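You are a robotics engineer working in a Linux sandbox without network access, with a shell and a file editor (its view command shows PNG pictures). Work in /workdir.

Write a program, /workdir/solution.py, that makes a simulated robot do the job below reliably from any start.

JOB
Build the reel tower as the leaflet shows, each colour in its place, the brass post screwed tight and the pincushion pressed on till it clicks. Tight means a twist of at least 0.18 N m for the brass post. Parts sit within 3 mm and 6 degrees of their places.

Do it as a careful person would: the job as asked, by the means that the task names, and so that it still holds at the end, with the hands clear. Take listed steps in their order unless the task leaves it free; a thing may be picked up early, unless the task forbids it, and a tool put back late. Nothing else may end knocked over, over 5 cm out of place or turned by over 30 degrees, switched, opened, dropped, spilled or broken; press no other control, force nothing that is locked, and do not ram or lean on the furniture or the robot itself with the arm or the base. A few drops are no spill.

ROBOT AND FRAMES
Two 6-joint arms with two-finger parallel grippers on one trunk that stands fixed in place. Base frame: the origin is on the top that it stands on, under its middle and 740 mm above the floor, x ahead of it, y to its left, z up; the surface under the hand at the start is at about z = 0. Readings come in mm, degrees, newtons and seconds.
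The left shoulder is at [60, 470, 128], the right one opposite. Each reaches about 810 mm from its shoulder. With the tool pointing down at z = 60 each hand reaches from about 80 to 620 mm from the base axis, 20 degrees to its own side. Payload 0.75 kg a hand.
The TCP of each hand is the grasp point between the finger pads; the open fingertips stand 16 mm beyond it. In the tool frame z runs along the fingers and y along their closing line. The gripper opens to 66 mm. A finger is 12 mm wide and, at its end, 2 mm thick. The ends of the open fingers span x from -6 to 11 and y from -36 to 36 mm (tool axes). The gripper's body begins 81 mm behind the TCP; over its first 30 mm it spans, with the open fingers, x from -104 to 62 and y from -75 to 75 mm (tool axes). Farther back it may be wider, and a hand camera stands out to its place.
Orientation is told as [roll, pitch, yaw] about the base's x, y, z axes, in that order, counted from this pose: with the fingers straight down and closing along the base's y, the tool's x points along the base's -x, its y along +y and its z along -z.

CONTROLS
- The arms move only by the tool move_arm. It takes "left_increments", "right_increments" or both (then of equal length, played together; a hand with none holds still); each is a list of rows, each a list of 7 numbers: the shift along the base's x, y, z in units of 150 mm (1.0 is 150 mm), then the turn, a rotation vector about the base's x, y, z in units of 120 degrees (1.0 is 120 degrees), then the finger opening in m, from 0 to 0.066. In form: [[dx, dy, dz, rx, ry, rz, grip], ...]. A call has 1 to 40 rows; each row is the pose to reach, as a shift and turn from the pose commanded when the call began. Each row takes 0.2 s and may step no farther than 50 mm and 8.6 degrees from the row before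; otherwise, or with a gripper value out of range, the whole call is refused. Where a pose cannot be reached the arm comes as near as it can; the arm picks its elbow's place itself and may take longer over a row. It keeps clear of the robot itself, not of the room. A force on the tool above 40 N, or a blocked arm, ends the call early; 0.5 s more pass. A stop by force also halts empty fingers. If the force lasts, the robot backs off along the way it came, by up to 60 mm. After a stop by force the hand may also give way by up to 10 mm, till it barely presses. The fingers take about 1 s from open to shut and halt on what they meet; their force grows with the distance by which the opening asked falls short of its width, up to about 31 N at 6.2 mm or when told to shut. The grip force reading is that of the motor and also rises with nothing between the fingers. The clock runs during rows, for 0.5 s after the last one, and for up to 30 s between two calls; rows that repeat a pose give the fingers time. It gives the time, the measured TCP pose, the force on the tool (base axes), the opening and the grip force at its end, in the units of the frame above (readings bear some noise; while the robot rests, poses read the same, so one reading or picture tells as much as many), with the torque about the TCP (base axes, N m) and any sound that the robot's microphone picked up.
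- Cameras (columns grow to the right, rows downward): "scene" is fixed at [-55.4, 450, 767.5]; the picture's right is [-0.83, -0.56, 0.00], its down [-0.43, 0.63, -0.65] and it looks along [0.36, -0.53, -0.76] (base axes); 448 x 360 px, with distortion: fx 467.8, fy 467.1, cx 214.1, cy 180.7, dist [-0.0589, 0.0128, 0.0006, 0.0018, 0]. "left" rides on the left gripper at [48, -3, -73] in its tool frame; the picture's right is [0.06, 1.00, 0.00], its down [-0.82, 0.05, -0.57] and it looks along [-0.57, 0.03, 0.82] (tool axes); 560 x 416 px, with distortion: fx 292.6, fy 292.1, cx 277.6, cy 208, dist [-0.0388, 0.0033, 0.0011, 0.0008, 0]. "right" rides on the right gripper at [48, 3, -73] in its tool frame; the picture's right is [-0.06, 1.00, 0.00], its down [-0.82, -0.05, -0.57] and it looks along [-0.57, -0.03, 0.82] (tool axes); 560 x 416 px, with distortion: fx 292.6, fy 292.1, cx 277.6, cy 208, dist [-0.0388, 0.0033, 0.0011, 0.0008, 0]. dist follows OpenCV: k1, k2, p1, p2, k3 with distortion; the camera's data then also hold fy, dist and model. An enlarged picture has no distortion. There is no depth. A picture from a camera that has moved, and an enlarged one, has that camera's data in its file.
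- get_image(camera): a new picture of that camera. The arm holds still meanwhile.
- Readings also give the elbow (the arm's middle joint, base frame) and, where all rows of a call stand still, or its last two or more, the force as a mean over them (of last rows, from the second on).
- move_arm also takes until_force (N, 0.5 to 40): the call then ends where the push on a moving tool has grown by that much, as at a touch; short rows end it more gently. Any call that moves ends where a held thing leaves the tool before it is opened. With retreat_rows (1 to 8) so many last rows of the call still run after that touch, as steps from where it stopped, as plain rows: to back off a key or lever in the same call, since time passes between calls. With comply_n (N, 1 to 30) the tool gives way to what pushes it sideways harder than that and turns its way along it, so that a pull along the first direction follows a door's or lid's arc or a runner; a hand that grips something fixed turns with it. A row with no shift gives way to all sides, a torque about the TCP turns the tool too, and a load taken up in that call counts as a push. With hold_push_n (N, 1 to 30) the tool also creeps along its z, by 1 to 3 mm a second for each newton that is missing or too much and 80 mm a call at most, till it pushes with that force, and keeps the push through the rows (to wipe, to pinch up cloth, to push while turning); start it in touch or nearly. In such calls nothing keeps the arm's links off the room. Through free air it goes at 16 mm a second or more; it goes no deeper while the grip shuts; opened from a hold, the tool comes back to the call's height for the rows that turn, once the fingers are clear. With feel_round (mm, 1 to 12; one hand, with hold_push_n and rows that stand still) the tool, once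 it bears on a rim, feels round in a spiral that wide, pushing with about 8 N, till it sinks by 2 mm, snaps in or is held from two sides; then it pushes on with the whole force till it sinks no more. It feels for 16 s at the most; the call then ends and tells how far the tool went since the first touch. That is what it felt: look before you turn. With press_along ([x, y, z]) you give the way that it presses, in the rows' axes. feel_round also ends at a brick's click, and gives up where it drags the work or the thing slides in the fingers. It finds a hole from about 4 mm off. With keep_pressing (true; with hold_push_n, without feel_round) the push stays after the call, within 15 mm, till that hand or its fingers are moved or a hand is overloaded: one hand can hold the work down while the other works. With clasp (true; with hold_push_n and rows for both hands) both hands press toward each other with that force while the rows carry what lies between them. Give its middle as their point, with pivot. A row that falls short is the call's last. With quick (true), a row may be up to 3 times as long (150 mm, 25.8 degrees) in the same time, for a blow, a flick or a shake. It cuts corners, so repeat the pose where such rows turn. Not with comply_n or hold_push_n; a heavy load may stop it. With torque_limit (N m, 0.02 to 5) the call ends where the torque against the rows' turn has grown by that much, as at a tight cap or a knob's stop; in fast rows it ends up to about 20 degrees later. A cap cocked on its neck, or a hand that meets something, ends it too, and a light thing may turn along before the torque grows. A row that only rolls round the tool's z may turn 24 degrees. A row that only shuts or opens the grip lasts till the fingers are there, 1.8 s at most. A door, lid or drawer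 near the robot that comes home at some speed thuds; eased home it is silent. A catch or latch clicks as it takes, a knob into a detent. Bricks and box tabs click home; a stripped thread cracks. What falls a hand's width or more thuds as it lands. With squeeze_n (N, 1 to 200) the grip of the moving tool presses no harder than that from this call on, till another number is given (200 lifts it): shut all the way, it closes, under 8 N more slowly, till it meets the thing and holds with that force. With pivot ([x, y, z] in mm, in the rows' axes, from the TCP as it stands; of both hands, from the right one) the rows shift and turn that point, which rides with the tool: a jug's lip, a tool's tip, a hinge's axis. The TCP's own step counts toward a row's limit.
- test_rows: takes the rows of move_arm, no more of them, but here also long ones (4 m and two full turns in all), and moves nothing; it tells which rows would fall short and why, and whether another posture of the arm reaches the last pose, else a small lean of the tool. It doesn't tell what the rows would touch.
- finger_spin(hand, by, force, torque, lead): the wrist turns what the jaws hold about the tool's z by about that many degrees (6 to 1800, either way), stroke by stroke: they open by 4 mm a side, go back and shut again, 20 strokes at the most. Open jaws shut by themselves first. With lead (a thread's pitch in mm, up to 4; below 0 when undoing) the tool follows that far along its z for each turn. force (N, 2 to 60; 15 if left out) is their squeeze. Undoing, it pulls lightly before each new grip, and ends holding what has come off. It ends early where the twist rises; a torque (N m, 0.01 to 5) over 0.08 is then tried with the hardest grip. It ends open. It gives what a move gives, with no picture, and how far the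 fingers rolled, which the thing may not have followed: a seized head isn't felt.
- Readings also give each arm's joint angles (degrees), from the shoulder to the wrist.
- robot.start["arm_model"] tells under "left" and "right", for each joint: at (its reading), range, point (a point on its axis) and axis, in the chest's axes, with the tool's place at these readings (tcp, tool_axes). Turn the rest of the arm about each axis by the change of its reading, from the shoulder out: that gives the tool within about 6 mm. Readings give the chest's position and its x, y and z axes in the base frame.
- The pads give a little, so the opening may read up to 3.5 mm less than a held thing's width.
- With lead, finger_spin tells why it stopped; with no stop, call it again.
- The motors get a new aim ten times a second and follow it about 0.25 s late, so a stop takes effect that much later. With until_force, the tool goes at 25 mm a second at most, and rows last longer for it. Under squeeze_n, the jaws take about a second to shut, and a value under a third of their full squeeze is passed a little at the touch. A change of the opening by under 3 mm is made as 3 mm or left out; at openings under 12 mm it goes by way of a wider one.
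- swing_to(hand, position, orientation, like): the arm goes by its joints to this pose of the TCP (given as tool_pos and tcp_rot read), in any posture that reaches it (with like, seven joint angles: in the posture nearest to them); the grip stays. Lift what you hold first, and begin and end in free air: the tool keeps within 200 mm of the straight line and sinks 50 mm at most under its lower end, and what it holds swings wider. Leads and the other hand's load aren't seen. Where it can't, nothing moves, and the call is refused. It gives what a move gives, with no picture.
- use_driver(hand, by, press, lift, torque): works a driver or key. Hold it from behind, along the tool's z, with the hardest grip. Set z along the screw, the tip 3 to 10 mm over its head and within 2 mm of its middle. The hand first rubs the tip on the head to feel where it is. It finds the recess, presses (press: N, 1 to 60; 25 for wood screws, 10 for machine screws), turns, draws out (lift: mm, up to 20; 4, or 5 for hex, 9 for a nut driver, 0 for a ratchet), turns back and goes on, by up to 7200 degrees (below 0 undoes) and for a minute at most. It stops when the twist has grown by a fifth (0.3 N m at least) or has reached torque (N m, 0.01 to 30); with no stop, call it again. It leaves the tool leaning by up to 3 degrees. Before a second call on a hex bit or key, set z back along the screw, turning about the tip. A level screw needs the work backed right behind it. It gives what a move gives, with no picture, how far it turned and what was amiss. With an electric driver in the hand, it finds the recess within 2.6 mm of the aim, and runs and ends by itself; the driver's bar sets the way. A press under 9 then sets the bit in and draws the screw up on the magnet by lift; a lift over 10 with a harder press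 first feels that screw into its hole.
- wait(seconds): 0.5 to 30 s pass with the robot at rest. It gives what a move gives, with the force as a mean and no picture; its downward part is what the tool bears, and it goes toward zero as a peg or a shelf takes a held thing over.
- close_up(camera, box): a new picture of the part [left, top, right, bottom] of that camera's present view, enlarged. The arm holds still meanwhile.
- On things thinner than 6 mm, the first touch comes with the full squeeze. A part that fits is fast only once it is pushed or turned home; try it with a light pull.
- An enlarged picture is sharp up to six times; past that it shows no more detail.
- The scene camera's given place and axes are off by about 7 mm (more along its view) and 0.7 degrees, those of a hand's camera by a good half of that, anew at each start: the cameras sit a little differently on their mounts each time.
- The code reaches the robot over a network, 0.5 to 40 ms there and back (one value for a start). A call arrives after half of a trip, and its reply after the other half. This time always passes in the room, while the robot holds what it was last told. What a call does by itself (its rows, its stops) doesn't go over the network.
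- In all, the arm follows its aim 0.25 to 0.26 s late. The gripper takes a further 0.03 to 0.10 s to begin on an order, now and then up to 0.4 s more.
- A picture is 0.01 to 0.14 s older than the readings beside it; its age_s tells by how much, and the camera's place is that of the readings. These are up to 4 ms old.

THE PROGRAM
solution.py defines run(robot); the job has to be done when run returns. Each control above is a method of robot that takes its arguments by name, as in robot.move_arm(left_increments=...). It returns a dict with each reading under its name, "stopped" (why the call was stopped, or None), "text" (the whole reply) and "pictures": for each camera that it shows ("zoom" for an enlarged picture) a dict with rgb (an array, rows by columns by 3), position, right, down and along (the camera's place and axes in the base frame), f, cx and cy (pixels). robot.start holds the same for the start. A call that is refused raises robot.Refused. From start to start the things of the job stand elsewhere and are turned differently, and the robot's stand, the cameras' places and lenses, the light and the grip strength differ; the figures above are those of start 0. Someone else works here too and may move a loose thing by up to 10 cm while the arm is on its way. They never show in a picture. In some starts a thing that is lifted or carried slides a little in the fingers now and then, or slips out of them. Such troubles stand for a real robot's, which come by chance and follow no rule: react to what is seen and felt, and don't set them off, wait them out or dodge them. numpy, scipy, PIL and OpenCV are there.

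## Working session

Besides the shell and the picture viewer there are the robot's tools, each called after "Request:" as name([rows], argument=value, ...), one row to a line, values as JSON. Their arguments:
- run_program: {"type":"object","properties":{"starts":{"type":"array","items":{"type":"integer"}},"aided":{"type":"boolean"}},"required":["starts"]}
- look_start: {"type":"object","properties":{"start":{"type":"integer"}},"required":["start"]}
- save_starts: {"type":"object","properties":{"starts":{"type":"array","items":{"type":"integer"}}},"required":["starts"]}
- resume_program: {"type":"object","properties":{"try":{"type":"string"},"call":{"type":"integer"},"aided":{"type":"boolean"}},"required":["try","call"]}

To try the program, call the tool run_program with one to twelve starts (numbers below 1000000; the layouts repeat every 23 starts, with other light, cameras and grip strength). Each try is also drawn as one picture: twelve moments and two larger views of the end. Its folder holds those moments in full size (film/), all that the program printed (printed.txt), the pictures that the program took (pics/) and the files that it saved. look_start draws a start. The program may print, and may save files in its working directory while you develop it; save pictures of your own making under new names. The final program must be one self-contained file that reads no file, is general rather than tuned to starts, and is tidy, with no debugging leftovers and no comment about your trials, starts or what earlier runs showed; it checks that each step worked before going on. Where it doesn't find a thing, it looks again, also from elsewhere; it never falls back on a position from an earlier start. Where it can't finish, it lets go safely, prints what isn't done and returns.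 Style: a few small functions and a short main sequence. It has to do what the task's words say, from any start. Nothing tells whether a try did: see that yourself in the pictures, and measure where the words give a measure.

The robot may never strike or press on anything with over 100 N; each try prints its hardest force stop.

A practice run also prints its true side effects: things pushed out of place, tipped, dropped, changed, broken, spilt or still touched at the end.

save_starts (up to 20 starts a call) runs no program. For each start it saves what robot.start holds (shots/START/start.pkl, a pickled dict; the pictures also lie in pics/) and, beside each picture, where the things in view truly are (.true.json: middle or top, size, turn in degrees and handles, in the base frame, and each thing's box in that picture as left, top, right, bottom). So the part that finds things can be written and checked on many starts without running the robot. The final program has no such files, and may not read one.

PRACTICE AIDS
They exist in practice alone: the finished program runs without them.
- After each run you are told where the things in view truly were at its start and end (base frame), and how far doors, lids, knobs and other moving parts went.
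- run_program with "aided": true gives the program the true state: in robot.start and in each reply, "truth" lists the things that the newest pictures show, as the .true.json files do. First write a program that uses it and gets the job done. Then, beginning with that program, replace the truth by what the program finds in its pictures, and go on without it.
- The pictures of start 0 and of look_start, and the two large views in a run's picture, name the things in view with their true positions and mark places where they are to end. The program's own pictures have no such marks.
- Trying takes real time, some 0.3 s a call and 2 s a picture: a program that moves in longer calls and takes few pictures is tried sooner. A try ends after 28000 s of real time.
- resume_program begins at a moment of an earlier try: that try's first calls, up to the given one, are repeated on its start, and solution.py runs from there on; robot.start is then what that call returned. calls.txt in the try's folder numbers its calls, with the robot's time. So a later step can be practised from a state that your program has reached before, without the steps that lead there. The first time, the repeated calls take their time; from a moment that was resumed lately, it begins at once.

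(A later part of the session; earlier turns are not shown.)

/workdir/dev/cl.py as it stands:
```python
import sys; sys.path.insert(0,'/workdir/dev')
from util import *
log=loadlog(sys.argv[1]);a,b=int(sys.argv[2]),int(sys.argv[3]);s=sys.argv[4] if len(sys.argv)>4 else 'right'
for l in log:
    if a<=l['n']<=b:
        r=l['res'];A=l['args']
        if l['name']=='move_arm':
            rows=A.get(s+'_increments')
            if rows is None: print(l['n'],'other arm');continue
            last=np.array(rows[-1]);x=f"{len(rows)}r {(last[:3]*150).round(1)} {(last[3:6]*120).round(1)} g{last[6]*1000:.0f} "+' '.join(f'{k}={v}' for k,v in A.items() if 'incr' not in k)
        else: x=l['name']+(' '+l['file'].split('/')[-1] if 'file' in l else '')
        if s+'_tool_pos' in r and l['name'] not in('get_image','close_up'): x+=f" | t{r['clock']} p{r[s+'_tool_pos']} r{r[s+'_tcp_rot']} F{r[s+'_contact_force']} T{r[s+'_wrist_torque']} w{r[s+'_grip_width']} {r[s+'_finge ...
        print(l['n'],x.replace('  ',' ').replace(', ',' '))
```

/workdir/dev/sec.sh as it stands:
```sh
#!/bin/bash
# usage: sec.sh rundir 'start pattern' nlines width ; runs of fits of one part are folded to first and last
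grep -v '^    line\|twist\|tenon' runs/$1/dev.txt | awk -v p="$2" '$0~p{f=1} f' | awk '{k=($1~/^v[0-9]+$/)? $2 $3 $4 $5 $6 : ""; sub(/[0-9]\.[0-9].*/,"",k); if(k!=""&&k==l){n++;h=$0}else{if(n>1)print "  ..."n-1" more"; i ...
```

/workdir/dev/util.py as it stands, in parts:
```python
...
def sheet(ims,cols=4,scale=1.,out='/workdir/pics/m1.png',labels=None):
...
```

```bash
cd /workdir && cat src/d_arm.py; python dev/cl.py 023_start1 228 268 | cut -c1-220
```

```text
# ------------------------------------------------------------------ arms

UPPER_ARM, FOREARM, HAND = np.array([60., 0, 300]), 300., 200.
JOINT_LOW = np.array([-100, -40, 14, -168, 12, -168])  # an upper arm that leans back farther can meet the wall
JOINT_HIGH = np.array([120, 66, 170, 168, 122, 168])
PARKED = np.array([0., -20, 80, 0, 110, 0])
WIDE_OPEN = 66.


class Arm:
    """One arm: its kinematics, the errors of its readings and camera, and its moves."""

    def __init__(self, robot, side):
        self.robot, self.side, self.sign = robot, side, 1 if side == "right" else -1
        start = robot.start
        self.shoulder = np.add(start["arm_model"][side]["point"][1], start["chest position"])
        self.errors = np.zeros(15)  # joint offsets, camera mount shift and turn, shoulder shift
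        self.drift = np.eye(4)      # what is left of them at the present posture
        self.sightings = []
        # How each joint gives, in degrees: sag for each N m of load, friction, friction for each N m
        self.give = np.array([[0, .14, .1, .55, .4, 0], [.15, .1, .42, .22, .28, .2], [0, .1, 0, 0, 0, 0]]).T
        self.doubt = np.eye(3) * (.4 * self.give[:, None] + .01) ** 2
        self.lens, self.grey = start["pictures"][side], None
        self.opening = WIDE_OPEN
        self.take_readings(start, np.array(start[side + "_joint angles"])[[0, 1, 3, 4, 5, 6]])
        camera = inverse(self.read_pose) @ self.given_camera(start["pictures"][side])
        self.given_mount = pose([47.7, 2.9 * self.sign, -72.6], camera[:3, :3])
        self.offsets = [self.read_pose[:3, :3] @ (camera - self.given_mount)[:3, 3]]
        self.aim = None
        self.held, self.in_hand, self.span = None, None, 0
        self.heard = ""

    # Kinematics

    def chain(self, joints):
        """The tool's pose, and each joint's axis and place, for true joint angles."""
        rotation, place, axes_, places = np.eye(3), self.shoulder, [], []
        links = [(self.sign * Z, 0 * X), (Y, UPPER_ARM), (Y, FOREARM * X),
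                 (self.sign * X, 0 * X), (Y, 0 * X), (self.sign * X, HAND * X)]
        for (axis, link), angle in zip(links, joints - np.array([0, 0, 90, 0, 0, 0])):
            axes_.append(rotation @ axis)
            places.append(place)
            rotation = rotation @ cv2.Rodrigues(axis * np.radians(angle))[0]
            place = place + rotation @ link
        return pose(place, rotation[:, ::-1] * [-1, 1, 1]), np.array(axes_), np.array(places)

    def unchain(self, tool):
        """Joint angles that give this pose, elbow up, or None."""
        wrist = tool[:3, 3] - HAND * tool[:3, 2] - self.shoulder
        span, upper = length(wrist), length(UPPER_ARM)
        if not 60 < span < upper + FOREARM - .1:
            return None
        at_shoulder = np.degrees(np.arccos((span ** 2 + upper ** 2 - FOREARM ** 2) / (2 * span * upper)))
        at_elbow = np.degrees(np.arccos((upper ** 2 + FOREARM ** 2 - span ** 2) / (2 * upper * FOREARM)))
        crank = angle_between(UPPER_ARM, Z)
        lift, bend = angle_between(wrist, Z) - at_shoulder - crank, 180 + crank - at_elbow
        forearm = turn(bearing(wrist) * Z) @ turn((lift + bend - 90) * Y)
        rest = forearm.T @ (tool[:3, 2::-1] * [1, 1, -1])
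        twist, roll = np.degrees(np.arctan2([rest[1, 0], rest[0, 1]], [-rest[2, 0], rest[0, 2]]))
        return np.array([self.sign * bearing(wrist), lift, bend,
                         self.sign * twist, angle_between(rest[:, 0], X), self.sign * roll])

    def tool_at(self, joints, errors=None):
        """The true pose of the tool at these readings of the joints."""
        errors = self.errors if errors is None else errors
        return self.drift @ shifted(self.chain(joints + errors[:6])[0], errors[12:])

    def joints_for(self, tool):
        """The readings at which the tool truly has this pose, or None where it is out of reach."""
        joints = self.unchain(shifted(inverse(self.drift) @ tool, -self.errors[12:]))
        if joints is not None:
            joints = joints - self.errors[:6]
            return joints if ((joints > JOINT_LOW) & (joints < JOINT_HIGH)).all() else None

    def mount(self, errors=None):
        return nudged(self.given_mount, (self.errors if errors is None else errors)[6:12])

    @property
    def tool(self):
        return self.tool_at(self.joints)

    @property
    def load(self):
        """The pose of what the fingers hold."""
        return self.tool @ self.in_hand

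    @property
    def holding(self):
        return self.held is not None and abs(self.width - self.span + 1.5) < 6 and self.width > 2.5

    @property
    def rolled(self):
        return self.sign * self.joints[5]

    @property
    def parked(self):
        return abs(self.joints - PARKED).max() < 5

    def causes(self, joints, direction, push=0):
        """What makes each joint give, when it moves in this direction and the tool pushes down so hard."""
        tool, axes_, places = self.chain(joints)
        weights = [(7.8, places[1:3].mean(0), 1), (6.9, places[2:4].mean(0), 2), (8.8, moved(tool, [-10, 0, -110]), 5),
                   ((self.held.kind.weight if self.held else 0) - push, moved(tool, 10 * Z), 5)]
        load = sum(np.einsum("ij,ij->i", np.cross(middle - places, -Z), axes_) * (np.arange(6) <= last) * weight
                   for weight, middle, last in weights) / 1000
        return np.c_[load, -direction, -direction * abs(load)]

    def aim_for(self, joints, direction=np.zeros(6), push=0):
        return self.chain(joints - (self.causes(joints, direction, push) * self.give).sum(1))[0]

    def learn_give(self, joints, direction):
        """Learns from how far a free move has ended off these joint readings."""
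        for k, causes in enumerate(self.causes(joints, direction)):
            if abs(direction[k]) > .99 and abs(self.joints[k] - joints[k]) < 1.5:
                gain = self.doubt[k] @ causes / (causes @ self.doubt[k] @ causes + .3 ** 2)
                self.give[k] += gain * (self.joints[k] - joints[k])
                self.doubt[k] -= np.outer(gain, causes @ self.doubt[k])

    # Readings and pictures

    def take_readings(self, reply, near):
        """Keeps a reply, and works out the joint angles more finely than they are told."""
        self.reply = reply
        self.width = reply[self.side + "_grip_width"]
        angles = Rotation.from_euler("xyz", reply[self.side + "_tcp_rot"], degrees=True)
        self.take_pose(pose(reply[self.side + "_tool_pos"], angles.as_matrix() @ TOOL_DOWN), near)

    def take_pose(self, read_pose, near):
        self.read_pose, joints = read_pose, self.unchain(read_pose)
        self.joints = joints if joints is not None and abs(joints - near).max() < 2 else near

    def call(self, control, **arguments):
        try:
            reply = getattr(self.robot, control)(**arguments)
        except self.robot.Refused as refusal:
            self.aim = None
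            raise Trouble(f"the {self.side} arm refused: {refusal}") from refusal
        self.heard += str(reply.get("heard") or "")
        self.take_readings(reply, np.array(reply[self.side + "_joint angles"])[[0, 1, 3, 4, 5, 6]])
        return reply

    @staticmethod
    def given_camera(picture):
        rotation = Rotation.from_matrix(np.column_stack([picture[k] for k in ("right", "down", "along")]))
        return pose(picture["position"], rotation.as_matrix())

    def box_around(self, points):
        """The part of the picture that holds these points, or None if that is most of it."""
        view = View(self.lens, self.tool @ self.mount())
        pixels = view.project(points).clip(0, view.size - 1)
        half = view.size / 2 * np.clip(((np.ptp(pixels, axis=0) + 16) / view.size).max(), 1 / 6, 1)
        middle = ((pixels.min(0) + pixels.max(0)) / 2).clip(half, view.size - half)
        return np.r_[middle - half, middle + half].round().astype(int).tolist() if half[0] < .45 * view.size[0] else None

    def look(self, points=None):
        """A picture of the hand's camera: the whole view, or an enlarged part that holds these points."""
        box = None if points is None else self.box_around(points)
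        reply = self.robot.close_up(camera=self.side, box=box) if box else self.robot.get_image(camera=self.side)
        return self.view_of(reply["pictures"]["zoom" if box else self.side])

    def view_of(self, picture):
        """A picture tells the tool's pose more finely than a reply does, but for a steady offset."""
        told = self.given_camera(picture) @ inverse(self.given_mount)
        self.offsets.append(told[:3, 3] - self.reply[self.side + "_tool_pos"])
        self.take_pose(shifted(told, -np.median(self.offsets, 0)), self.joints)
        return View(picture, self.tool @ self.mount(), [(fingers(self.width + 1.3, 1.3), self.tool)], self.grey)

    def misfits(self, errors, foot):
        """How badly these errors of the arm and this pose of the foot explain its sightings."""
        mount = self.mount(errors)
        gaps = [difference(foot, self.tool_at(joints, errors) @ mount @ seen) / [.4, .4, .4, .12, .12, .12]
                for joints, seen in self.sightings]
        return np.r_[np.ravel(gaps), errors / [1, .7, .7, 3, 3, 3, 4, 4, 6, .4, .4, .4, 3, 3, 1]]

    # Moves

    def restate_aim(self):
        """Gives the arm a known aim where it stands, as rows count from the last aim."""
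        self.aim = self.aim_for(self.joints)
        angles = Rotation.from_matrix(self.aim[:3, :3] @ TOOL_DOWN).as_euler("xyz", degrees=True)
        self.call("swing_to", hand=self.side, position=self.aim[:3, 3].tolist(), orientation=angles.tolist(),
                  like=self.reply[self.side + "_joint angles"])

    def send(self, changes, **options):
        """One call of rows, each a change from the present aim."""
        rows = [[*(change[:3] / 150), *(change[3:] / 120), self.opening / 1000] for change in changes]
        reply = self.call("move_arm", **{self.side + "_increments": rows}, **options)
        self.aim = None if reply["stopped"] or self.aim is None else nudged(self.aim, changes[-1])
        return reply

    def follow(self, path, push=None):
        """Goes through joint readings, aiming off for sag and friction; `push` (N) is for moves that touch."""
        if self.aim is None:
            self.restate_aim()
        aims, last = [self.aim], self.joints
        for joints in path:
            direction, last = np.tanh((joints - last) / .05), joints
            change = difference(aims[-1], self.aim_for(joints, direction, push or 0))
            count = int(max(length(change[:3]) / 45, length(change[3:]) / 8.2)) + 1
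            aims += [nudged(aims[-1], change * k / count) for k in range(1, count + 1)]
        for first in range(1, len(aims), 20):
            reply = self.send([difference(self.aim, aim) for aim in aims[first:first + 20]])
            if reply["stopped"]:
                raise Trouble(f"the {self.side} arm was stopped: {reply['stopped']}")
        if push is None:
            self.learn_give(last, direction)
        note("follow", self, last, direction, push)  # dev

    def joint_path(self, start, end):
        change = difference(self.chain(start)[0], self.chain(end)[0])
        count = int(np.ceil(max(length(change[:3]) / 34, length(change[3:]) / 6.5, abs(end - start).max() / 6.5) - .001))
        return [start + (end - start) * k / count for k in range(1, count + 1)]

    def line_path(self, start, end, step=15):
        """Joint readings along a straight line of the tool, or None where it leaves the reach."""
        change = difference(start, end)
        count = int(max(length(change[:3]) / step, length(change[3:]) / 5)) + 1
        path = [self.joints_for(nudged(start, change * k / count)) for k in range(1, count + 1)]
        if all(joints is not None for joints in path) and abs(np.diff(path, axis=0)).max(initial=0) < 40:
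            return path

    def glide(self, tool, step=12, within=None, push=None):
        """Takes the tool straight to a pose, and corrects till it is within so many millimetres."""
        path = self.line_path(self.tool, tool, step)
        if path is None:
            raise Trouble(f"the {self.side} hand cannot reach there")
        self.follow(path, push)
        for _ in range(4 if within else 0):
            if length(self.tool[:3, 3] - tool[:3, 3]) > within:
                self.follow(path[-1:], push)

    def levers(self, point):
        """How a point that rides with the tool moves for a degree of each joint."""
        _, axes_, places = self.chain(self.joints + self.errors[:6])
        return np.cross(np.radians(axes_), point - places)

    def line_up(self, mouth, gap, within):
        """Brings the load's lower end to where lowering the shoulder alone takes it to the mouth.

        Only the wrist is used, as joints at rest are held exactly by their friction.
        """
        for _ in range(10):
            tip = self.load[:3, 3]
            levers = self.levers(tip)
            down = levers[1] / -levers[1, 2]
            slant = levers[3:5] + levers[3:5, 2:] * down
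            miss = (mouth - tip - (tip - mouth)[2] * down)[:2]
            note("line_up", miss, (tip - mouth)[2])  # dev
            if length(miss) < within:
                break
            change = np.zeros(6)
            change[3:5] = np.linalg.solve(slant[:, :2].T, miss).clip(-1.5, 1.5)
            change[3:5] *= abs(change[3:5]) * length(slant, axis=1) > .5 * within
            height = (tip + change @ levers - mouth)[2]
            change[1] = (gap - height) / levers[1, 2] * (not .5 * gap < height < 2 * gap)
            self.follow([self.joints + change])

    def lower_shoulder(self, depth, push):
        """Lowers the tool by the shoulder alone."""
        change = np.eye(6)[1] * depth / -self.levers(self.tool[:3, 3])[1, 2]
        self.follow([self.joints + change * k / 3 for k in (1, 2, 3)], push)

    def roll(self, angle, step, sink=0, **options):
        """Turns the hand alone about its axis, clockwise from behind, while it aims so far down."""
        if self.aim is None:
            self.restate_aim()
        count = int(np.ceil(abs(angle) / step))
        return self.send([np.r_[-sink * min(k / 4, 1) * Z, self.aim[:3, 2] * angle * k / count] for k in range(1, count + 1)], **options)

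    def relax(self):
        self.follow([self.joints], push=0)

    def grip(self, opening, squeeze=200):
        self.opening = float(np.clip(opening, 0, WIDE_OPEN))
        self.send([np.zeros(6)], squeeze_n=squeeze)
228 1r [0. 0. 0.] [0. 0. 0.] g0 squeeze_n=200 | t318.7 p[192.8 -401.4 67.6] r[0.9 -11.0 -104.0] F[0.3 0.4 1.0] T[-0.12 0.15 -0.03] w24.1 31.2 
229 3r [ 3.7 8.4 59.3] [ 1.1 -0.2 0.2] g0 | t319.8 p[195.1 -395.0 121.7] r[0.6 -10.6 -104.0] F[0.1 0.1 -3.9] T[0.07 -0.18 -0.01] w24.1 31.2 
230 20r [ 65.8 231.4 66.8] [ 5.4  0.8 122.7] g0 | t324.4 p[262.6 -163.9 189.7] r[3.1 -5.0 18.0] F[-1.8 -3.6 -1.0] T[-0.03 0.05 -0.04] w24.1 31.1 
231 10r [-12.7 120.9 -2.5] [ 1.9 -9.4 56.5] g0 | t326.9 p[249.8 -43.9 185.0] r[-1.2 -12.6 75.8] F[-2.1 -5.3 -2.0] T[0.15 -0.06 0.02] w24.1 31.1 
232 get_image 262_right.png
233 close_up 263_zoom.png
234 4r [-10.7 -10.5 -3.8] [ 2.7 -0.3 0.2] g0 | t329.2 p[241.0 -52.6 174.6] r[-0.9 -14.0 75.9] F[4.4 7.7 0.7] T[-0.17 0.02 0.0] w24.1 30.5 
235 1r [ 2.3 -1.  0.4] [ 0.1 -0. -0.3] g0 | t330.0 p[241.0 -52.9 175.3] r[-0.9 -14.2 75.7] F[2.7 6.5 1.5] T[-0.15 0.14 0.03] w24.1 31.4 
236 1r [ 0. -0.  0.2] [ 0. -0. 0.] g0 | t330.7 p[241.3 -53.1 175.3] r[-0.9 -14.2 75.6] F[1.9 4.6 -0.2] T[-0.11 0.09 0.01] w24.1 31.0 
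237 1r [ 0. -0.  0.2] [ 0. -0. 0.] g0 | t331.4 p[241.3 -53.1 175.4] r[-0.9 -14.2 75.6] F[2.1 5.7 -0.3] T[0.0 0.03 0.02] w24.1 30.8 
238 1r [ 0. -0.  0.2] [ 0. -0. 0.] g0 | t332.1 p[241.3 -53.2 175.5] r[-0.9 -14.2 75.6] F[3.5 5.0 -0.1] T[-0.01 0.06 0.02] w24.1 31.2 
239 1r [ 3.2 4.2 -9.7] [-6.3 1.6 -0.2] g0 | t332.8 p[245.2 -51.5 173.4] r[-0.8 -9.2 75.6] F[-1.9 -4.9 -1.5] T[0.15 0.01 0.01] w24.1 31.1 
240 1r [-0.9 5.4 -0.6] [-3.5 2.7 -0.3] g0 | t333.7 p[245.0 -46.7 172.2] r[0.7 -5.0 75.3] F[-2.6 -6.6 -2.3] T[0.19 -0.14 -0.02] w24.1 31.5 
241 1r [ 3.1 3.3 -0.8] [-4.  1.5 0.1] g0 | t334.4 p[247.5 -42.7 172.3] r[1.3 -0.8 75.3] F[-2.6 -6.5 -3.4] T[0.18 -0.02 0.02] w24.1 31.1 
242 1r [ 0.6 4.5 -0.9] [-3.8 2.2 0. ] g0 | t335.3 p[248.4 -38.0 171.1] r[2.3 3.6 75.2] F[-4.2 -7.4 -3.0] T[0.15 -0.11 0.01] w24.1 31.2 
243 1r [ 4.6 2.7 -1.3] [-4.5 1. -0.1] g0 | t336.0 p[252.4 -34.7 169.4] r[2.4 8.0 75.1] F[-3.6 -8.2 -2.5] T[0.15 -0.02 -0.02] w24.1 31.0 
244 1r [-1.1 5. -1.3] [-3.6 2.7 -0.1] g0 | t336.7 p[252.3 -29.7 168.3] r[3.9 12.3 75.5] F[-4.1 -9.0 -3.4] T[0.08 -0.09 0.0] w24.1 31.0 
245 1r [ 4.3 2.5 -2.4] [-4.6 1.2 0.1] g0 | t337.4 p[256.9 -25.5 165.4] r[4.1 17.3 75.5] F[-4.4 -9.4 -3.3] T[0.13 0.01 0.04] w24.1 31.0 
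246 1r [-0.7 5.1 -2.9] [-4.4 3.1 0.2] g0 | t338.1 p[256.7 -22.4 162.5] r[4.8 19.8 75.7] F[-5.1 -11.5 -4.8] T[0.47 -0.26 -0.03] w24.1 30.9 
247 1r [ 0.7 1.9 -1.6] [-2.4 0.9 0. ] g0 | t338.8 p[256.8 -22.0 162.6] r[4.8 19.7 75.7] F[-4.5 -11.7 -3.6] T[0.51 -0.3 -0.03] w24.1 30.6 
248 1r [-0.1 -0.  0.1] [-0.1 0.  0. ] g0 | t339.5 p[256.8 -22.0 162.6] r[4.8 19.7 75.7] F[-5.0 -10.7 -4.6] T[0.5 -0.28 -0.02] w24.1 31.0 
249 3r [ 3.4 2.6 -8.3] [ 0. -0.8 -0.2] g0 | t340.7 p[259.3 -19.8 150.1] r[4.5 20.5 75.4] F[3.3 6.7 1.6] T[-0.17 0.11 0.03] w24.1 30.8 
250 3r [ 2.2 1.3 19.6] [ 2.7 -1.7 -0.2] g0 | t341.8 p[261.3 -17.9 159.6] r[3.7 18.7 75.1] F[-0.1 0.7 -2.7] T[0.16 -0.04 0.01] w24.1 31.0 
251 close_up 282_zoom.png
252 1r [0. 0. 0.] [0. 0. 0.] g0 squeeze_n=200 | t342.5 p[261.3 -17.9 159.9] r[3.7 18.6 75.1] F[0.2 0.7 -3.0] T[0.19 -0.04 0.03] w24.1 30.8 
253 1r [ 1.4 0.6 23.2] [ 2.9 -1.8 -0. ] g0 | t343.3 p[264.4 -12.5 183.6] r[2.6 14.0 74.7] F[3.2 7.1 -2.3] T[0.89 -0.34 0.06] w24.1 30.6 
254 1r [0. 0. 0.] [0. 0. 0.] g38 squeeze_n=200 | t344.2 p[264.2 -13.7 184.1] r[2.6 14.2 74.7] F[1.1 2.3 -3.2] T[0.87 -0.4 0.0] w38.2 0.0 thud
255 16r [ 118.7 -306.3  30.2] [ 24.8 -26. -47.7] g66 | t348.0 p[379.4 -326.6 227.9] r[-1.7 -20.4 25.6] F[-2.8 -2.2 -1.7] T[-0.15 0.14 0.0] w65.9 0.1 
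256 get_image 287_right.png
257 close_up 288_zoom.png
258 7r [ 76.8  35.4 -105.5] [-7.3 13.6 5.1] g43 | t350.2 p[453.6 -291.7 122.7] r[-1.5 -5.4 30.6] F[-5.5 -2.8 -1.9] T[0.13 -0.12 0.01] w42.8 0.0 
259 close_up 291_zoom.png
260 7r [ -2.  -1.8 -54.1] [0. 0. 0.3] g43 | t352.2 p[453.2 -291.7 73.5] r[-1.6 -5.7 31.0] F[0.3 0.2 2.4] T[-0.05 0.15 -0.05] w42.8 0.0 
261 1r [3.2 0.8 4.4] [ 0.2 -0.2 -0.2] g43 | t352.9 p[453.7 -291.7 72.0] r[-1.5 -5.5 31.0] F[-5.2 -2.9 -0.7] T[-0.03 -0.04 -0.02] w42.8 0.2 
262 1r [0.1 0.1 0.1] [ 0. -0. 0.] g43 | t353.6 p[453.9 -291.7 72.1] r[-1.4 -5.5 31.0] F[-4.8 -1.8 -0.4] T[-0.05 -0.05 0.03] w42.8 0.1 
263 1r [0.1 0.1 0.1] [ 0. -0. 0.] g43 | t354.3 p[454.0 -291.6 72.2] r[-1.4 -5.6 31.0] F[-5.3 -1.9 -0.8] T[-0.02 -0.04 -0.02] w42.8 0.1 
264 1r [0.1 0.1 0.1] [ 0. -0. 0.] g43 | t355.0 p[454.1 -291.6 72.3] r[-1.4 -5.6 31.0] F[-4.5 -0.6 -0.9] T[0.0 -0.05 0.01] w42.8 0.2 
265 1r [0. 0. 0.] [0. 0. 0.] g0 squeeze_n=200 | t356.4 p[454.7 -291.1 72.3] r[-1.3 -5.6 31.0] F[-3.5 -0.6 -0.9] T[-0.02 -0.08 0.0] w0.0 23.8 
266 1r [0. 0. 0.] [0. 0. 0.] g0 squeeze_n=200 | t357.1 p[454.8 -291.1 72.3] r[-1.3 -5.6 31.0] F[-2.8 -2.2 0.9] T[0.0 -0.07 0.01] w0.0 24.1 
267 1r [ 0.9 0.8 33.4] [ 1.5 -4.4 -0.1] g0 | t357.9 p[457.7 -290.9 98.7] r[-2.3 -9.2 31.1] F[6.7 2.5 0.1] T[-0.12 0.13 0.02] w0.0 24.0 
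268 1r [0. 0. 0.] [0. 0. 0.] g37 squeeze_n=200 | t359.0 p[457.7 -290.7 99.0] r[-2.3 -9.4 31.0] F[4.6 1.9 -0.6] T[-0.01 0.05 -0.02] w37.1 0.1 
```

```bash
cd /workdir && dev/sec.sh 023_start21 '== peg for the orange reel try 0' 20 170 ; cat dev/util.py | head -60; cat dev/off.py
```

```text
== peg orange try 0 # 185 t 286.8 cpu 52
 v52,v53 inspect peg orange 0.15 [2. -1.7 -1.5 -0.3 -0.8 0. ]
 found peg orange 0.3 [260. 197. 57.] [-0.06 0.07 1. ]
 v54,v55 inspect peg orange 0.16 [1.4 -0.1 -0.7 0 -0.9 0.1]
 found peg orange 0.26 [261. 187. 38.] [0.01 0.01 1. ]
 v56,v57 inspect peg orange 0.18 [3.1 6. 0.3 0.1 -1.3 0 ]
 found peg orange 0.23 [262. 195. 61.] [-0.01 -0.03 1. ]
 v58,v59 inspect peg orange 0.16 [-0.4 -0.2 -1.3 1.5 1. 0. ]
 found peg orange 0.19 [251. 189. 40.] [-0.16 0.94 -0.3 ]
 v60,v61 inspect peg orange 0.07 [0.4 -1.2 2.7 -2.9 -0.1 1.5]
 found peg orange 0.22 [268. 187. 41.] [-0.04 0 1. ]
 v62,v63 inspect peg orange 0.09 [-0.6 -0.6 1.2 -0.5 2.1 0. ]
 found peg orange 0.21 [251. 193. 41.] [-0.18 0.94 -0.28]
 v64,v65 inspect peg orange 0.08 [-0.4 2.1 0. -1.6 1. 4.3]
 found peg orange 0.2 [266. 192. 61.] [0.03 0.05 1. ]
 v66,v67 inspect peg orange 0.07 [-1.6 0.8 0.9 0.4 4. -0.3]
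 found peg orange 0.53 [251. 175. 5.] [0.02 1. -0.01]
 v68,v69 inspect peg orange 0.56 [-1.1 2.2 3.4 -2.3 0. -2.5]
 plan peg orange inf
 plan peg orange inf
import json,glob,pickle,numpy as np,cv2
from PIL import Image
np.set_printoptions(precision=2,suppress=True,linewidth=200)
def rundir(n): return sorted(glob.glob(f'/workdir/runs/{n}*'))[0]
def load(run,n,cam='*'):
    d=run if '/' in run else rundir(run)
    f=sorted(glob.glob(f'{d}/pics/{n:03d}_{cam}.png'))[0]
    p=json.load(open(f[:-4]+'.json'))
    p={k:(np.array(v) if isinstance(v,list) else v) for k,v in p.items()}
    p['rgb']=np.array(Image.open(f).convert('RGB'))
    return p
def rectify(pic,z,x0,x1,y0,y1,s):
    # top view, x up, y left
    xs=np.arange(x1,x0,-1/s);ys=np.arange(y1,y0,-1/s)
    X,Y=np.meshgrid(xs,ys,indexing='ij')
    P=np.stack([X,Y,np.full_like(X,z)],-1)-pic['position']
    d=P@pic['along'];a=P@pic['right']/d;b=P@pic['down']/d
    if 'dist' in pic:
        k1,k2,p1,p2,k3=pic['dist'];r=a*a+b*b;g=1+k1*r+k2*r*r
        a,b=a*g+2*p1*a*b+p2*(r+2*a*a),b*g+p1*(r+2*b*b)+2*p2*a*b
    u=pic['cx']+pic['f']*a;v=pic['cy']+pic.get('fy',pic['f'])*b
    return cv2.remap(pic['rgb'],u.astype('f4'),v.astype('f4'),cv2.INTER_CUBIC)
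def loadlog(run):
    d=run if '/' in run else rundir(run)
    log=pickle.load(open(d+'/log.pkl','rb'))
    fs=[f for f in sorted(glob.glob(d+'/pics/*.png'),key=lambda f:int(f.split('/')[-1].split('_')[0])) if not f.split('/')[-1].startswith('000')]
    k=0;state=log[0]['res']
    for l in log[1:]:
        if 'right_tool_pos' in l['res']: state=l['res']
        l['state']=state
        if l['name'] in('get_image','close_up'):
            l['file']=fs[k];k+=1
    return log
def picof(l):
    p=dict(list(l['res']['pictures'].values())[0]);p['rgb']=np.array(Image.open(l['file']).convert('RGB'));return p
def sheet(ims,cols=4,scale=1.,out='/workdir/pics/m1.png',labels=None):
    from PIL import ImageDraw
    ims=[Image.open(i).convert('RGB') if isinstance(i,str) else Image.fromarray(np.clip(i,0,255).astype('u1')) for i in ims]
    ims=[i.resize((int(i.width*scale),int(i.height*scale)),Image.LANCZOS) for i in ims]
    w=max(i.width for i in ims);h=max(i.height for i in ims)
    M=Image.new('RGB',(w*cols,h*((len(ims)+cols-1)//cols)))
    for k,i in enumerate(ims):
        if labels: ImageDraw.Draw(i).text((3,3),str(labels[k]),fill=(0,255,0),font_size=14)
        M.paste(i,((k%cols)*w,(k//cols)*h))
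    M.save(out)
def vs(run,ns,cols=4,scale=.75,out='/workdir/pics/m1.png'):
    d=run if '/' in run else rundir(run)
    sheet([f'{d}/v{n:03d}.jpg' for n in ns],cols,scale,out)
"""offline helpers on top of src"""
import sys,glob,os; sys.path.insert(0,'/workdir/dev')
exec(''.join(open(f).read() for f in sorted(glob.glob('/workdir/src/[a-y]_*.py'))))
from util import *
def fake(log,d):
    class R: start=dict(log[0]['res'])
    R.start['pictures']={c:dict(p,rgb=np.array(Image.open(f'{d}/pics/000_{c}.png').convert('RGB'))) for c,p in R.start['pictures'].items()}
    return R
def viewof(arm,l):
    arm.take_readings(l['state'],np.array(l['state'][arm.side+'_joint angles'])[[0,1,3,4,5,6]])
    return arm.view_of(picof(l))
def draw(view,items,s=1):
    im=cv2.resize(view.rgb.clip(0,255).astype('u1'),None,fx=s,fy=s,interpolation=cv2.INTER_CUBIC)
    for shape,frame in items:
        sc=EdgeScan(view,shape,frame,1)
        ok=(sc.strength*(abs(sc.place)*sc.step<max(.25*sc.scale,.8))).max(1)>.25 if len(sc.pixels) else []
        for p,k in zip(sc.pixels,ok): cv2.circle(im,tuple(((p*s+(s-1)/2)*16).round().astype(int).tolist()),18,(0,255,0) if k else (255,0,255),-1,cv2.LINE_AA,4)
    return im
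def plane(view,O,U,V,ur,vr,s,grid=5):
    a,b=np.meshgrid(np.arange(*ur,1/s),np.arange(*vr,1/s)[::-1])
    im=view.colours(view.project(O+a[...,None]*U+b[...,None]*V)).clip(0,255).astype('u1');H,W=a.shape
    for u in range(int(np.ceil(ur[0]/grid))*grid,int(ur[1]),grid):
        for v in range(int(np.ceil(vr[0]/grid))*grid,int(vr[1]),grid):
            c=(int(round((u-ur[0])*s)),int(round(H-1-(v-vr[0])*s)))
            cv2.circle(im,c,2 if u%10==0 and v%10==0 else 1,(255,0,0) if u==0 or v==0 else (0,255,255),-1)
            if u==0 and v%10==0: cv2.putText(im,str(v),(0,c[1]+4),0,.45,(0,255,0))
    return im
def note(*a): pass
def survey_of(d):
    P,F,E=pickle.load(open(d+'/survey.pkl','rb'))
    return [View(p,fr,[(fingers(66,1.5),t)],g) for p,fr,t,g in P],F
def bench_at(run,n):
    import gzip
    d=rundir(run);cks=sorted(int(f.split('ck')[-1][:-4]) for f in glob.glob(d+'/ck*.pkl'));k=max([c for c in cks if c<=n] or cks[:1])
    parts,arms,tries=pickle.load(gzip.open(f'{d}/ck{k}.pkl','rb'))
    global Arm
    A=Arm;Arm=lambda *a:A.__new__(A);B=Bench(None);Arm=A;steps=leaflet_steps(B);B.surveyed=True
    if run[:3]<'023': parts=parts[:7]+parts[17:]+parts[7:17]
    for p,x in zip(B.parts,parts): p.frame,p.last,p.loose=x[:3]
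    for a,dd in zip(B.arms,arms): a.__dict__.update(dd);a.held=None if a.held is None else B.parts[a.held]
    return B,steps
def view_at(B,log,n):
    l=[l for l in log if l['n']==n][0];arm=getattr(B,l['args']['camera']);arm.drift=np.eye(4)
    return arm,viewof(arm,l)
def fits(run): return {f[0]:f for f in pickle.load(open(rundir(run)+'/fits.pkl','rb'))}
_LOGS={}
def fviews(run,f):
    if run not in _LOGS: _LOGS[run]={l['n']:l for l in loadlog(run)}
    return [View(picof(_LOGS[run][n]),fr,[(fingers(w,1.5),t)]) for n,fr,t,w in f[2]]
def crop(view,pts,items,size=(420,560),gain=1.):
    px=view.project(pts);c=(px.min(0)+px.max(0))/2;s=min(np.array(size)/(np.ptp(px,axis=0)+1e-3));
    M=np.array([[s,0,size[0]/2-s*c[0]],[0,s,size[1]/2-s*c[1]]])
    im=cv2.warpAffine((255*(view.rgb/255).clip(0,1)**gain).astype('u1'),M,size,flags=cv2.INTER_CUBIC)
    for shape,frame in items:
        sc=EdgeScan(view,shape,frame,1)
        ok=(sc.strength*(abs(sc.place)*sc.step<max(.25*sc.scale,.8))).max(1)>.25 if len(sc.pixels) else []
        for p,k in zip(sc.pixels,ok): cv2.circle(im,tuple(((M@[*p,1])*16).round().astype(int).tolist()),18,(0,255,0) if k else (255,0,255),-1,cv2.LINE_AA,4)
    return im
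```

```bash
cd /workdir && python -c "
import sys; sys.path.insert(0,'dev')
from util import *
sheet(['runs/023_start1/pics/262_right.png','runs/023_start1/pics/263_zoom.png','runs/023_start1/pics/282_zoom.png','runs/023_start1/pics/291_zoom.png','runs/023_start21/v052.jpg','runs/023_start21/v053.jpg'],3,.9)
"; grep -n -A28 'v69 peg for the blue' runs/023_start1/dev.txt | cut -c1-150
```

```text
118:   v69 peg for the blue reel 0.81 [-0.1 -0.  -0.2  0.3 -0.3  0. ]
119-    line [-0.69 -3.68] 31.9
120-    line [-3.08 -0.1 ] 30.2
121-    line [-0.17 -0.94] 29.7
122-    line [-0.95 -0.83] 30.8
123-    line [ 0.29 -1.38] 31.1
124-    line [-2.5 -0.4] 31.2
125-    line [-0.1  -1.68] 32.2
126-    line [-3.48 -1.35] 32.1
127-    line [-2.27 -2.33] 30.8
128-    line [-2.4  -2.82] 30.8
129-   push 0 sunk -18.8 off [ 5.3  5.2 18.8] # 249 t 340.7 F [3.3, 6.7, 1.6] w 24.1 30.8  
130-   push 7 sunk -27.1 off [ 8.3  8.5 27.1] # 250 t 341.8 F [-0.1, 0.7, -2.7] w 24.1 31.0  
131-   v 70
132-TROUBLE the right hand cannot reach there
133-== yellow reel try 0 # 254 t 344.2 cpu 52
134-   v71,v72 inspect yellow reel 0.50 [ 0.1  1.1  0.9  0.3 -0.2 -0. ]
135-  plan  yellow reel 0.1 right 0 [25. 21. 98. -0. 60. -6.] [56. 43. 55. -0. 81. -5.] at [ 445. -291.   31.] [-0. -0.  1.]
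136-   v73 yellow reel 0.88 [ 0.7 -1.   0.6 -0.1 -0.3 -0. ]
137-   gripped # 265 t 356.4 F [-3.5, -0.6, -0.9] w 0.0 23.8  
138-TROUBLE the fingers missed the yellow reel
139-== red reel try 0 # 269 t 360.1 cpu 52
140-   found yellow reel 0.45 [ 444. -292.   31.] [-0.   -0.01  1.  ]
141-   v74,v75 inspect yellow reel 0.49 [ 1.5  1.   0.8 -0.2 -0.1 -0. ]
142-   v76,v77 inspect red reel 0.68 [-0.8  0.5  2.3  0.9  1.7  0. ]
143-  plan  red reel 3.0 right 12 [45. 49. 49. -0. 69. -1.] [ 73.  44.  54.  -9.  90. 133.] at [489. -41.  32.] [-0. -0.  1.]
144-   v78 red reel 0.98 [ 0.6 -0.1  0.5 -0.  -0.1 -0. ]
145-   gripped # 289 t 379.4 F [-1.8, -1.0, 0.9] w 0.0 23.4  
146-TROUBLE the fingers missed the red reel
```

View /workdir/pics/m1.png

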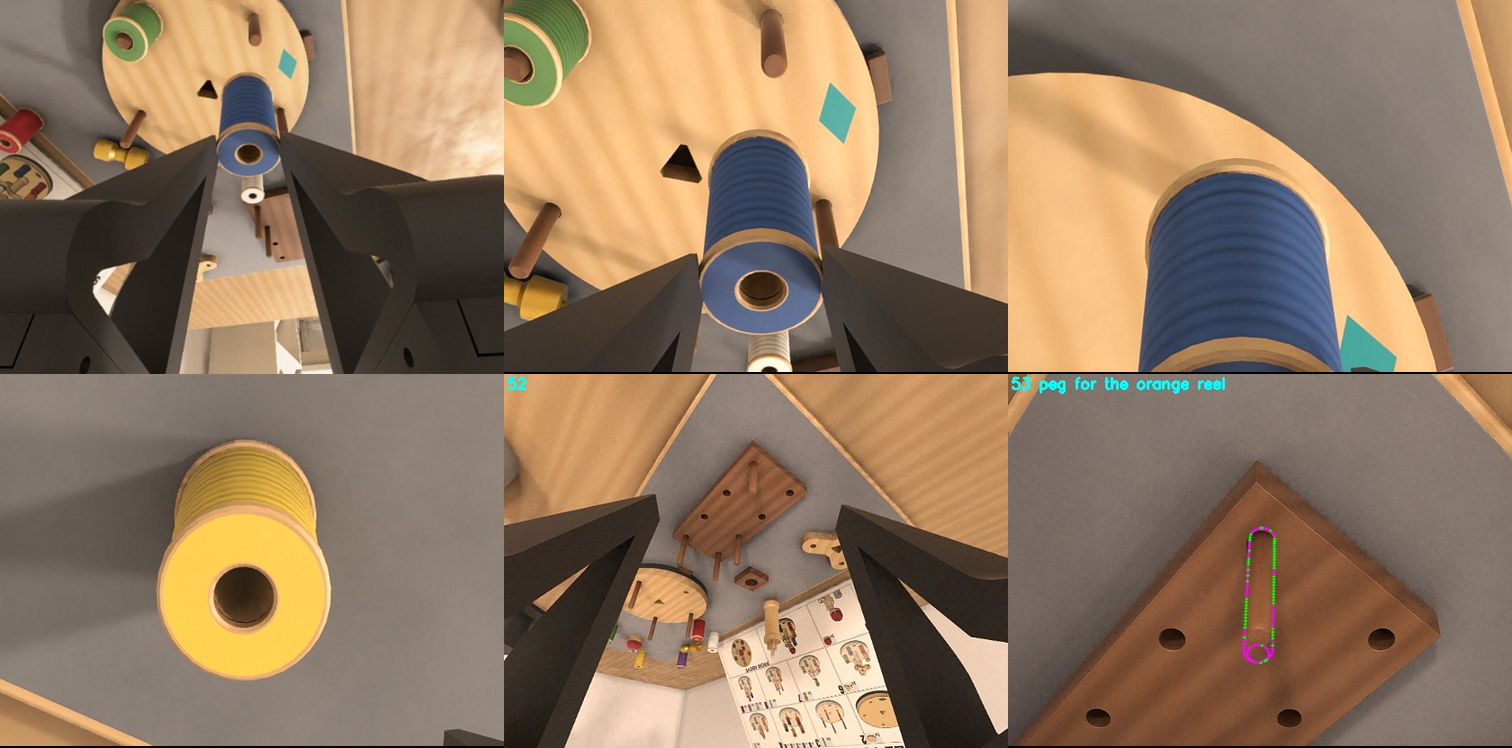

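```bash
cd /workdir && cat dev/common.py dev/rec.py | head -150; python dev/cl.py 023_start1 209 228 | cut -c1-200
```

```text
np.set_printoptions(precision=2,suppress=True,linewidth=200)
import time as _time
SHOTS=[];T0=_time.process_time();ROBOT_=[]
def draw(view,items,s=1,label='',others=()):
    im=cv2.resize(view.rgb.clip(0,255).astype('u1'),None,fx=s,fy=s,interpolation=cv2.INTER_CUBIC)
    for k,(shape,frame) in enumerate(items):
        sc=EdgeScan(view,shape,frame,1,list(others)+items[:k]+items[k+1:])
        ok=(sc.strength*(abs(sc.place)*sc.step<max(.25*sc.scale,.8))).max(1)>.25 if len(sc.pixels) else []
        for p,k in zip(sc.pixels,ok): cv2.circle(im,tuple(((p*s+(s-1)/2)*16).round().astype(int).tolist()),18,(0,255,0) if k else (255,0,255),-1,cv2.LINE_AA,4)
    cv2.putText(im,label,(3,16),0,.55,(0,255,255),2)
    return im
def shot(view,items=(),label='',others=()):
    SHOTS.append(label);cv2.imwrite(f'v{len(SHOTS):03d}.jpg',draw(view,list(items),1,f'{len(SHOTS)} {label}',others)[...,::-1]);return len(SHOTS)
FOLLOWS=[];FITS=[]
_view_of=Arm.view_of
def _tagged(self,picture):
    v=_view_of(self,picture);v.n=self.robot.n;v.w=self.width;return v
Arm.view_of=_tagged
def out(*a): open('dev.txt','a').write(' '.join(str(x) for x in a)+'\n')
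def note(what,*a):
    if what=='follow':
        arm,q,d,free=a;FOLLOWS.append((arm.side,q,d,free,arm.joints.copy(),arm.give.copy(),arm.robot.n))
    elif what=='guess': pass
    elif what=='line_up': out('    line',a[0],round(a[1],1))
    elif what=='refit':
        part,views,others,before,s=a
        FITS.append((len(SHOTS)+1,part.name,[(v.n,v.frame,v.occluders[0][1],v.w) for v in views],before,part.frame,s))
        out(f'   v{shot(views[-1],[(part.kind.shape,part.frame)],part.name,others)}',part.name,f'{s:.2f}',difference(before,part.frame).round(1))
    elif what=='inspect':
        part,views,frame,w=a
        out(f'   v{shot(views[0])},v{shot(views[1],[(part.kind.shape,frame)],part.name)} inspect',part.name,f'{w:.2f}',difference(part.frame,frame).round(1))
    elif what=='found': out('   found',a[0].name,round(a[1],2),a[0].middle.round(),a[0].frame[:3,2])
    elif what=='plan':
        tag,part,p=a
        out('  plan',tag,part.name,round(p.cost,1),*(() if p.arm is None else (p.arm.side,round(angle_between(p.grip[:3,2],-Z)*np.sign(.01-p.grip[2,0])),p.arm.joints_for(p.start@p.grip).round(),p.arm.joints_for(p.goal@p.grip).round(),'at',part.middle.round(),part.frame[:3,2])))
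    elif what=='step':
        B,steps,seat=a;r=B.right.robot
        out('==',seat.part.name,'try',seat.tries,'#',r.n,'t',max(x.reply['clock'] for x in B.arms),'cpu',round(_time.process_time()-T0));checkpoint(B,steps)
    elif what=='foot': out(f'   v{shot(a[0],[(FOOT.shape,a[1])],"foot")} foot',round(a[2],2),a[1][:3,3],a[3])
    elif what=='say': say(*a)
    elif what=='look': out('   v',shot(a[0].look(a[1]),[],a[2]))
    elif what=='calibrated': pass
    else: out(what,*a)
def checkpoint(B,steps):
    parts=[(p.frame,p.last,p.loose) for p in B.parts]
    arms=[{**a.__dict__,'robot':None,'held':a.held and B.parts.index(a.held),'lens':{**a.lens,'rgb':a.lens['rgb']}} for a in B.arms]
    import gzip;pickle.dump((parts,arms,[s.tries for st in steps for s in st]),gzip.open(f'ck{B.right.robot.n}.pkl','wb',1))
def restore(robot,path):
    import gzip;parts,arms,tries=pickle.load(gzip.open(path,'rb'))
    global Arm
    A=Arm;Arm=lambda *a:A.__new__(A);B=Bench(robot);Arm=A;steps=leaflet_steps(B);B.surveyed=True
    for p,x in zip(B.parts,parts): p.frame,p.last,p.loose=x
    for a,d in zip(B.arms,arms): a.__dict__.update(d);a.robot=robot;a.held=None if a.held is None else B.parts[a.held]
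    for s,t in zip([s for st in steps for s in st],tries): s.tries=t
    if robot: robot.n=int(path.split('ck')[-1][:-4])
    return B,steps
def say(arm,tag,r=None):
    r=r or arm.reply;s=arm.side
    out('  ',tag,'#',arm.robot.n,'t',r['clock'],'F',r[s+'_contact_force'],'w',r[s+'_grip_width'],r[s+'_finger_force'],r['stopped'] or '',{k:v for k,v in r.items() if not k.startswith(('left','right','chest')) and k not in('clock','text','pictures','stopped','truth')} or '')
final_run=run
def body(robot): final_run(robot)
def run(robot):
    robot=Rec(robot)
    try: body(robot)
    except Exception:
        import traceback;out(traceback.format_exc());raise
    finally: robot.save();pickle.dump(FOLLOWS,open('follows.pkl','wb'));pickle.dump(FITS,open('fits.pkl','wb'));out('END cpu',round(_time.process_time()-T0))
import pickle, time as _time
class Rec:
    """development wrapper: logs every call"""
    def __init__(s,robot):
        s.r=robot; s.start=robot.start; s.Refused=robot.Refused; s.log=[]; s.n=0
        s.log.append(dict(n=0,name='start',args={},res=s._strip(robot.start)))
    def _strip(s,res):
        o={k:v for k,v in res.items() if k not in('pictures','text')}
        o['text']=res.get('text','')
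        o['pictures']={c:{a:b for a,b in p.items() if a!='rgb'} for c,p in res.get('pictures',{}).items()}
        return o
    def __getattr__(s,name):
        f=getattr(s.r,name)
        def call(**kw):
            s.n+=1
            t=_time.time()
            res=f(**kw)
            s.log.append(dict(n=s.n,name=name,args=kw,res=s._strip(res),dt=_time.time()-t))
            return res
        return call
    def save(s):
        pickle.dump(s.log,open('log.pkl','wb'))
209 3r [ -0.6 -1.4 -15.8] [-1.9 1.2 0.1] g0 | t297.1 p[318.5 -78.6 107.0] r[-1.1 -12.5 61.2] F[-0.1 -1.1 2.1] T[-0.14 0.14 0.0] w24.8 31.2 
210 7r [ -1.  -0.7 -45.5] [ 1.2 -0.3 0.1] g0 | t299.0 p[317.3 -78.9 63.9] r[-0.9 -13.7 61.1] F[0.5 -0.1 4.4] T[-0.24 0.1 -0.01] w24.8 31.0 
211 close_up 240_zoom.png
212 1r [0.7 2.1 8.6] [ 0.8 -0.6 -0.2] g0 | t299.8 p[317.5 -78.7 64.0] r[-0.8 -13.8 61.1] F[1.0 2.7 0.8] T[-0.18 0.09 0.01] w24.8 31.5 
213 1r [0. 0. 0.] [0. 0. 0.] g39 squeeze_n=200 | t300.7 p[317.8 -78.6 64.0] r[-0.8 -13.9 61.1] F[0.4 2.1 0.0] T[-0.15 0.07 -0.01] w38.9 0.1 
214 3r [ 1.4 1.4 34. ] [ 1. -0.7 -0.1] g39 | t301.8 p[318.0 -79.4 89.1] r[-1.0 -14.0 61.3] F[1.4 0.5 -3.9] T[0.17 -0.04 -0.01] w38.9 0.1 
215 3r [-3. -6.4 24.2] [-0. -0.2 0.2] g39 | t302.9 p[315.4 -82.5 112.5] r[-1.0 -14.0 61.3] F[1.4 1.8 -3.7] T[0.18 -0.04 0.02] w38.9 0.0 
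216 close_up 245_zoom.png
217 13r [-110.1 -314.6  84.2] [-19.9 21.4 -32.1] g66 | t306.2 p[204.6 -397.6 212.5] r[-0.3 13.2 28.2] F[-2.5 -1.1 -2.1] T[-0.05 0.13 -0.02] w65.9 0.0 
218 get_image 247_right.png
219 close_up 248_zoom.png
220 20r [-14.1 -1.5 -82.2] [ -15.  -20. -107.7] g43 | t311.8 p[193.5 -397.4 133.9] r[-5.0 -8.8 -80.7] F[2.1 1.7 2.1] T[-0.08 0.16 0.0] w43.9 0.1 
221 6r [ 1.2  1.4 -43.1] [ -1.3 -5. -22.4] g43 | t313.5 p[194.4 -396.1 92.0] r[0.7 -9.8 -104.1] F[0.2 0.7 2.4] T[-0.02 0.18 -0.08] w43.9 0.0 
222 close_up 252_zoom.png
223 5r [ -3.6 -10.8 -50.4] [-1.4 0.1 0.1] g43 | t314.7 p[193.2 -401.3 69.4] r[1.0 -10.5 -104.5] F[-0.1 0.2 2.4] T[-0.04 0.17 -0.06] w43.9 0.0 
224 1r [ 0.1 -0.1 0. ] [-0. -0. 0.] g43 | t315.4 p[193.1 -401.4 69.1] r[1.0 -10.5 -104.5] F[0.4 -0.4 3.5] T[-0.08 0.17 0.0] w43.9 0.1 
225 1r [ 0.1 -0.1 0. ] [-0. -0. 0.] g43 | t316.1 p[193.0 -401.4 69.0] r[0.9 -10.5 -104.5] F[-0.4 -0.3 2.2] T[-0.08 0.16 -0.01] w43.9 0.1 
226 1r [0. 0.1 0. ] [-0. -0.  0.1] g43 | t316.9 p[192.4 -400.9 68.6] r[1.1 -10.8 -104.1] F[-0.4 0.2 1.5] T[-0.02 0.11 -0.02] w43.9 0.1 
227 1r [ 0.3 -0.4 0. ] [-0. -0. -0.1] g43 | t317.6 p[192.6 -401.0 67.6] r[1.0 -11.0 -104.0] F[-1.3 -0.1 2.5] T[-0.1 0.13 -0.02] w43.9 0.1 
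228 1r [0. 0. 0.] [0. 0. 0.] g0 squeeze_n=200 | t318.7 p[192.8 -401.4 67.6] r[0.9 -11.0 -104.0] F[0.3 0.4 1.0] T[-0.12 0.15 -0.03] w24.1 31.2 
```

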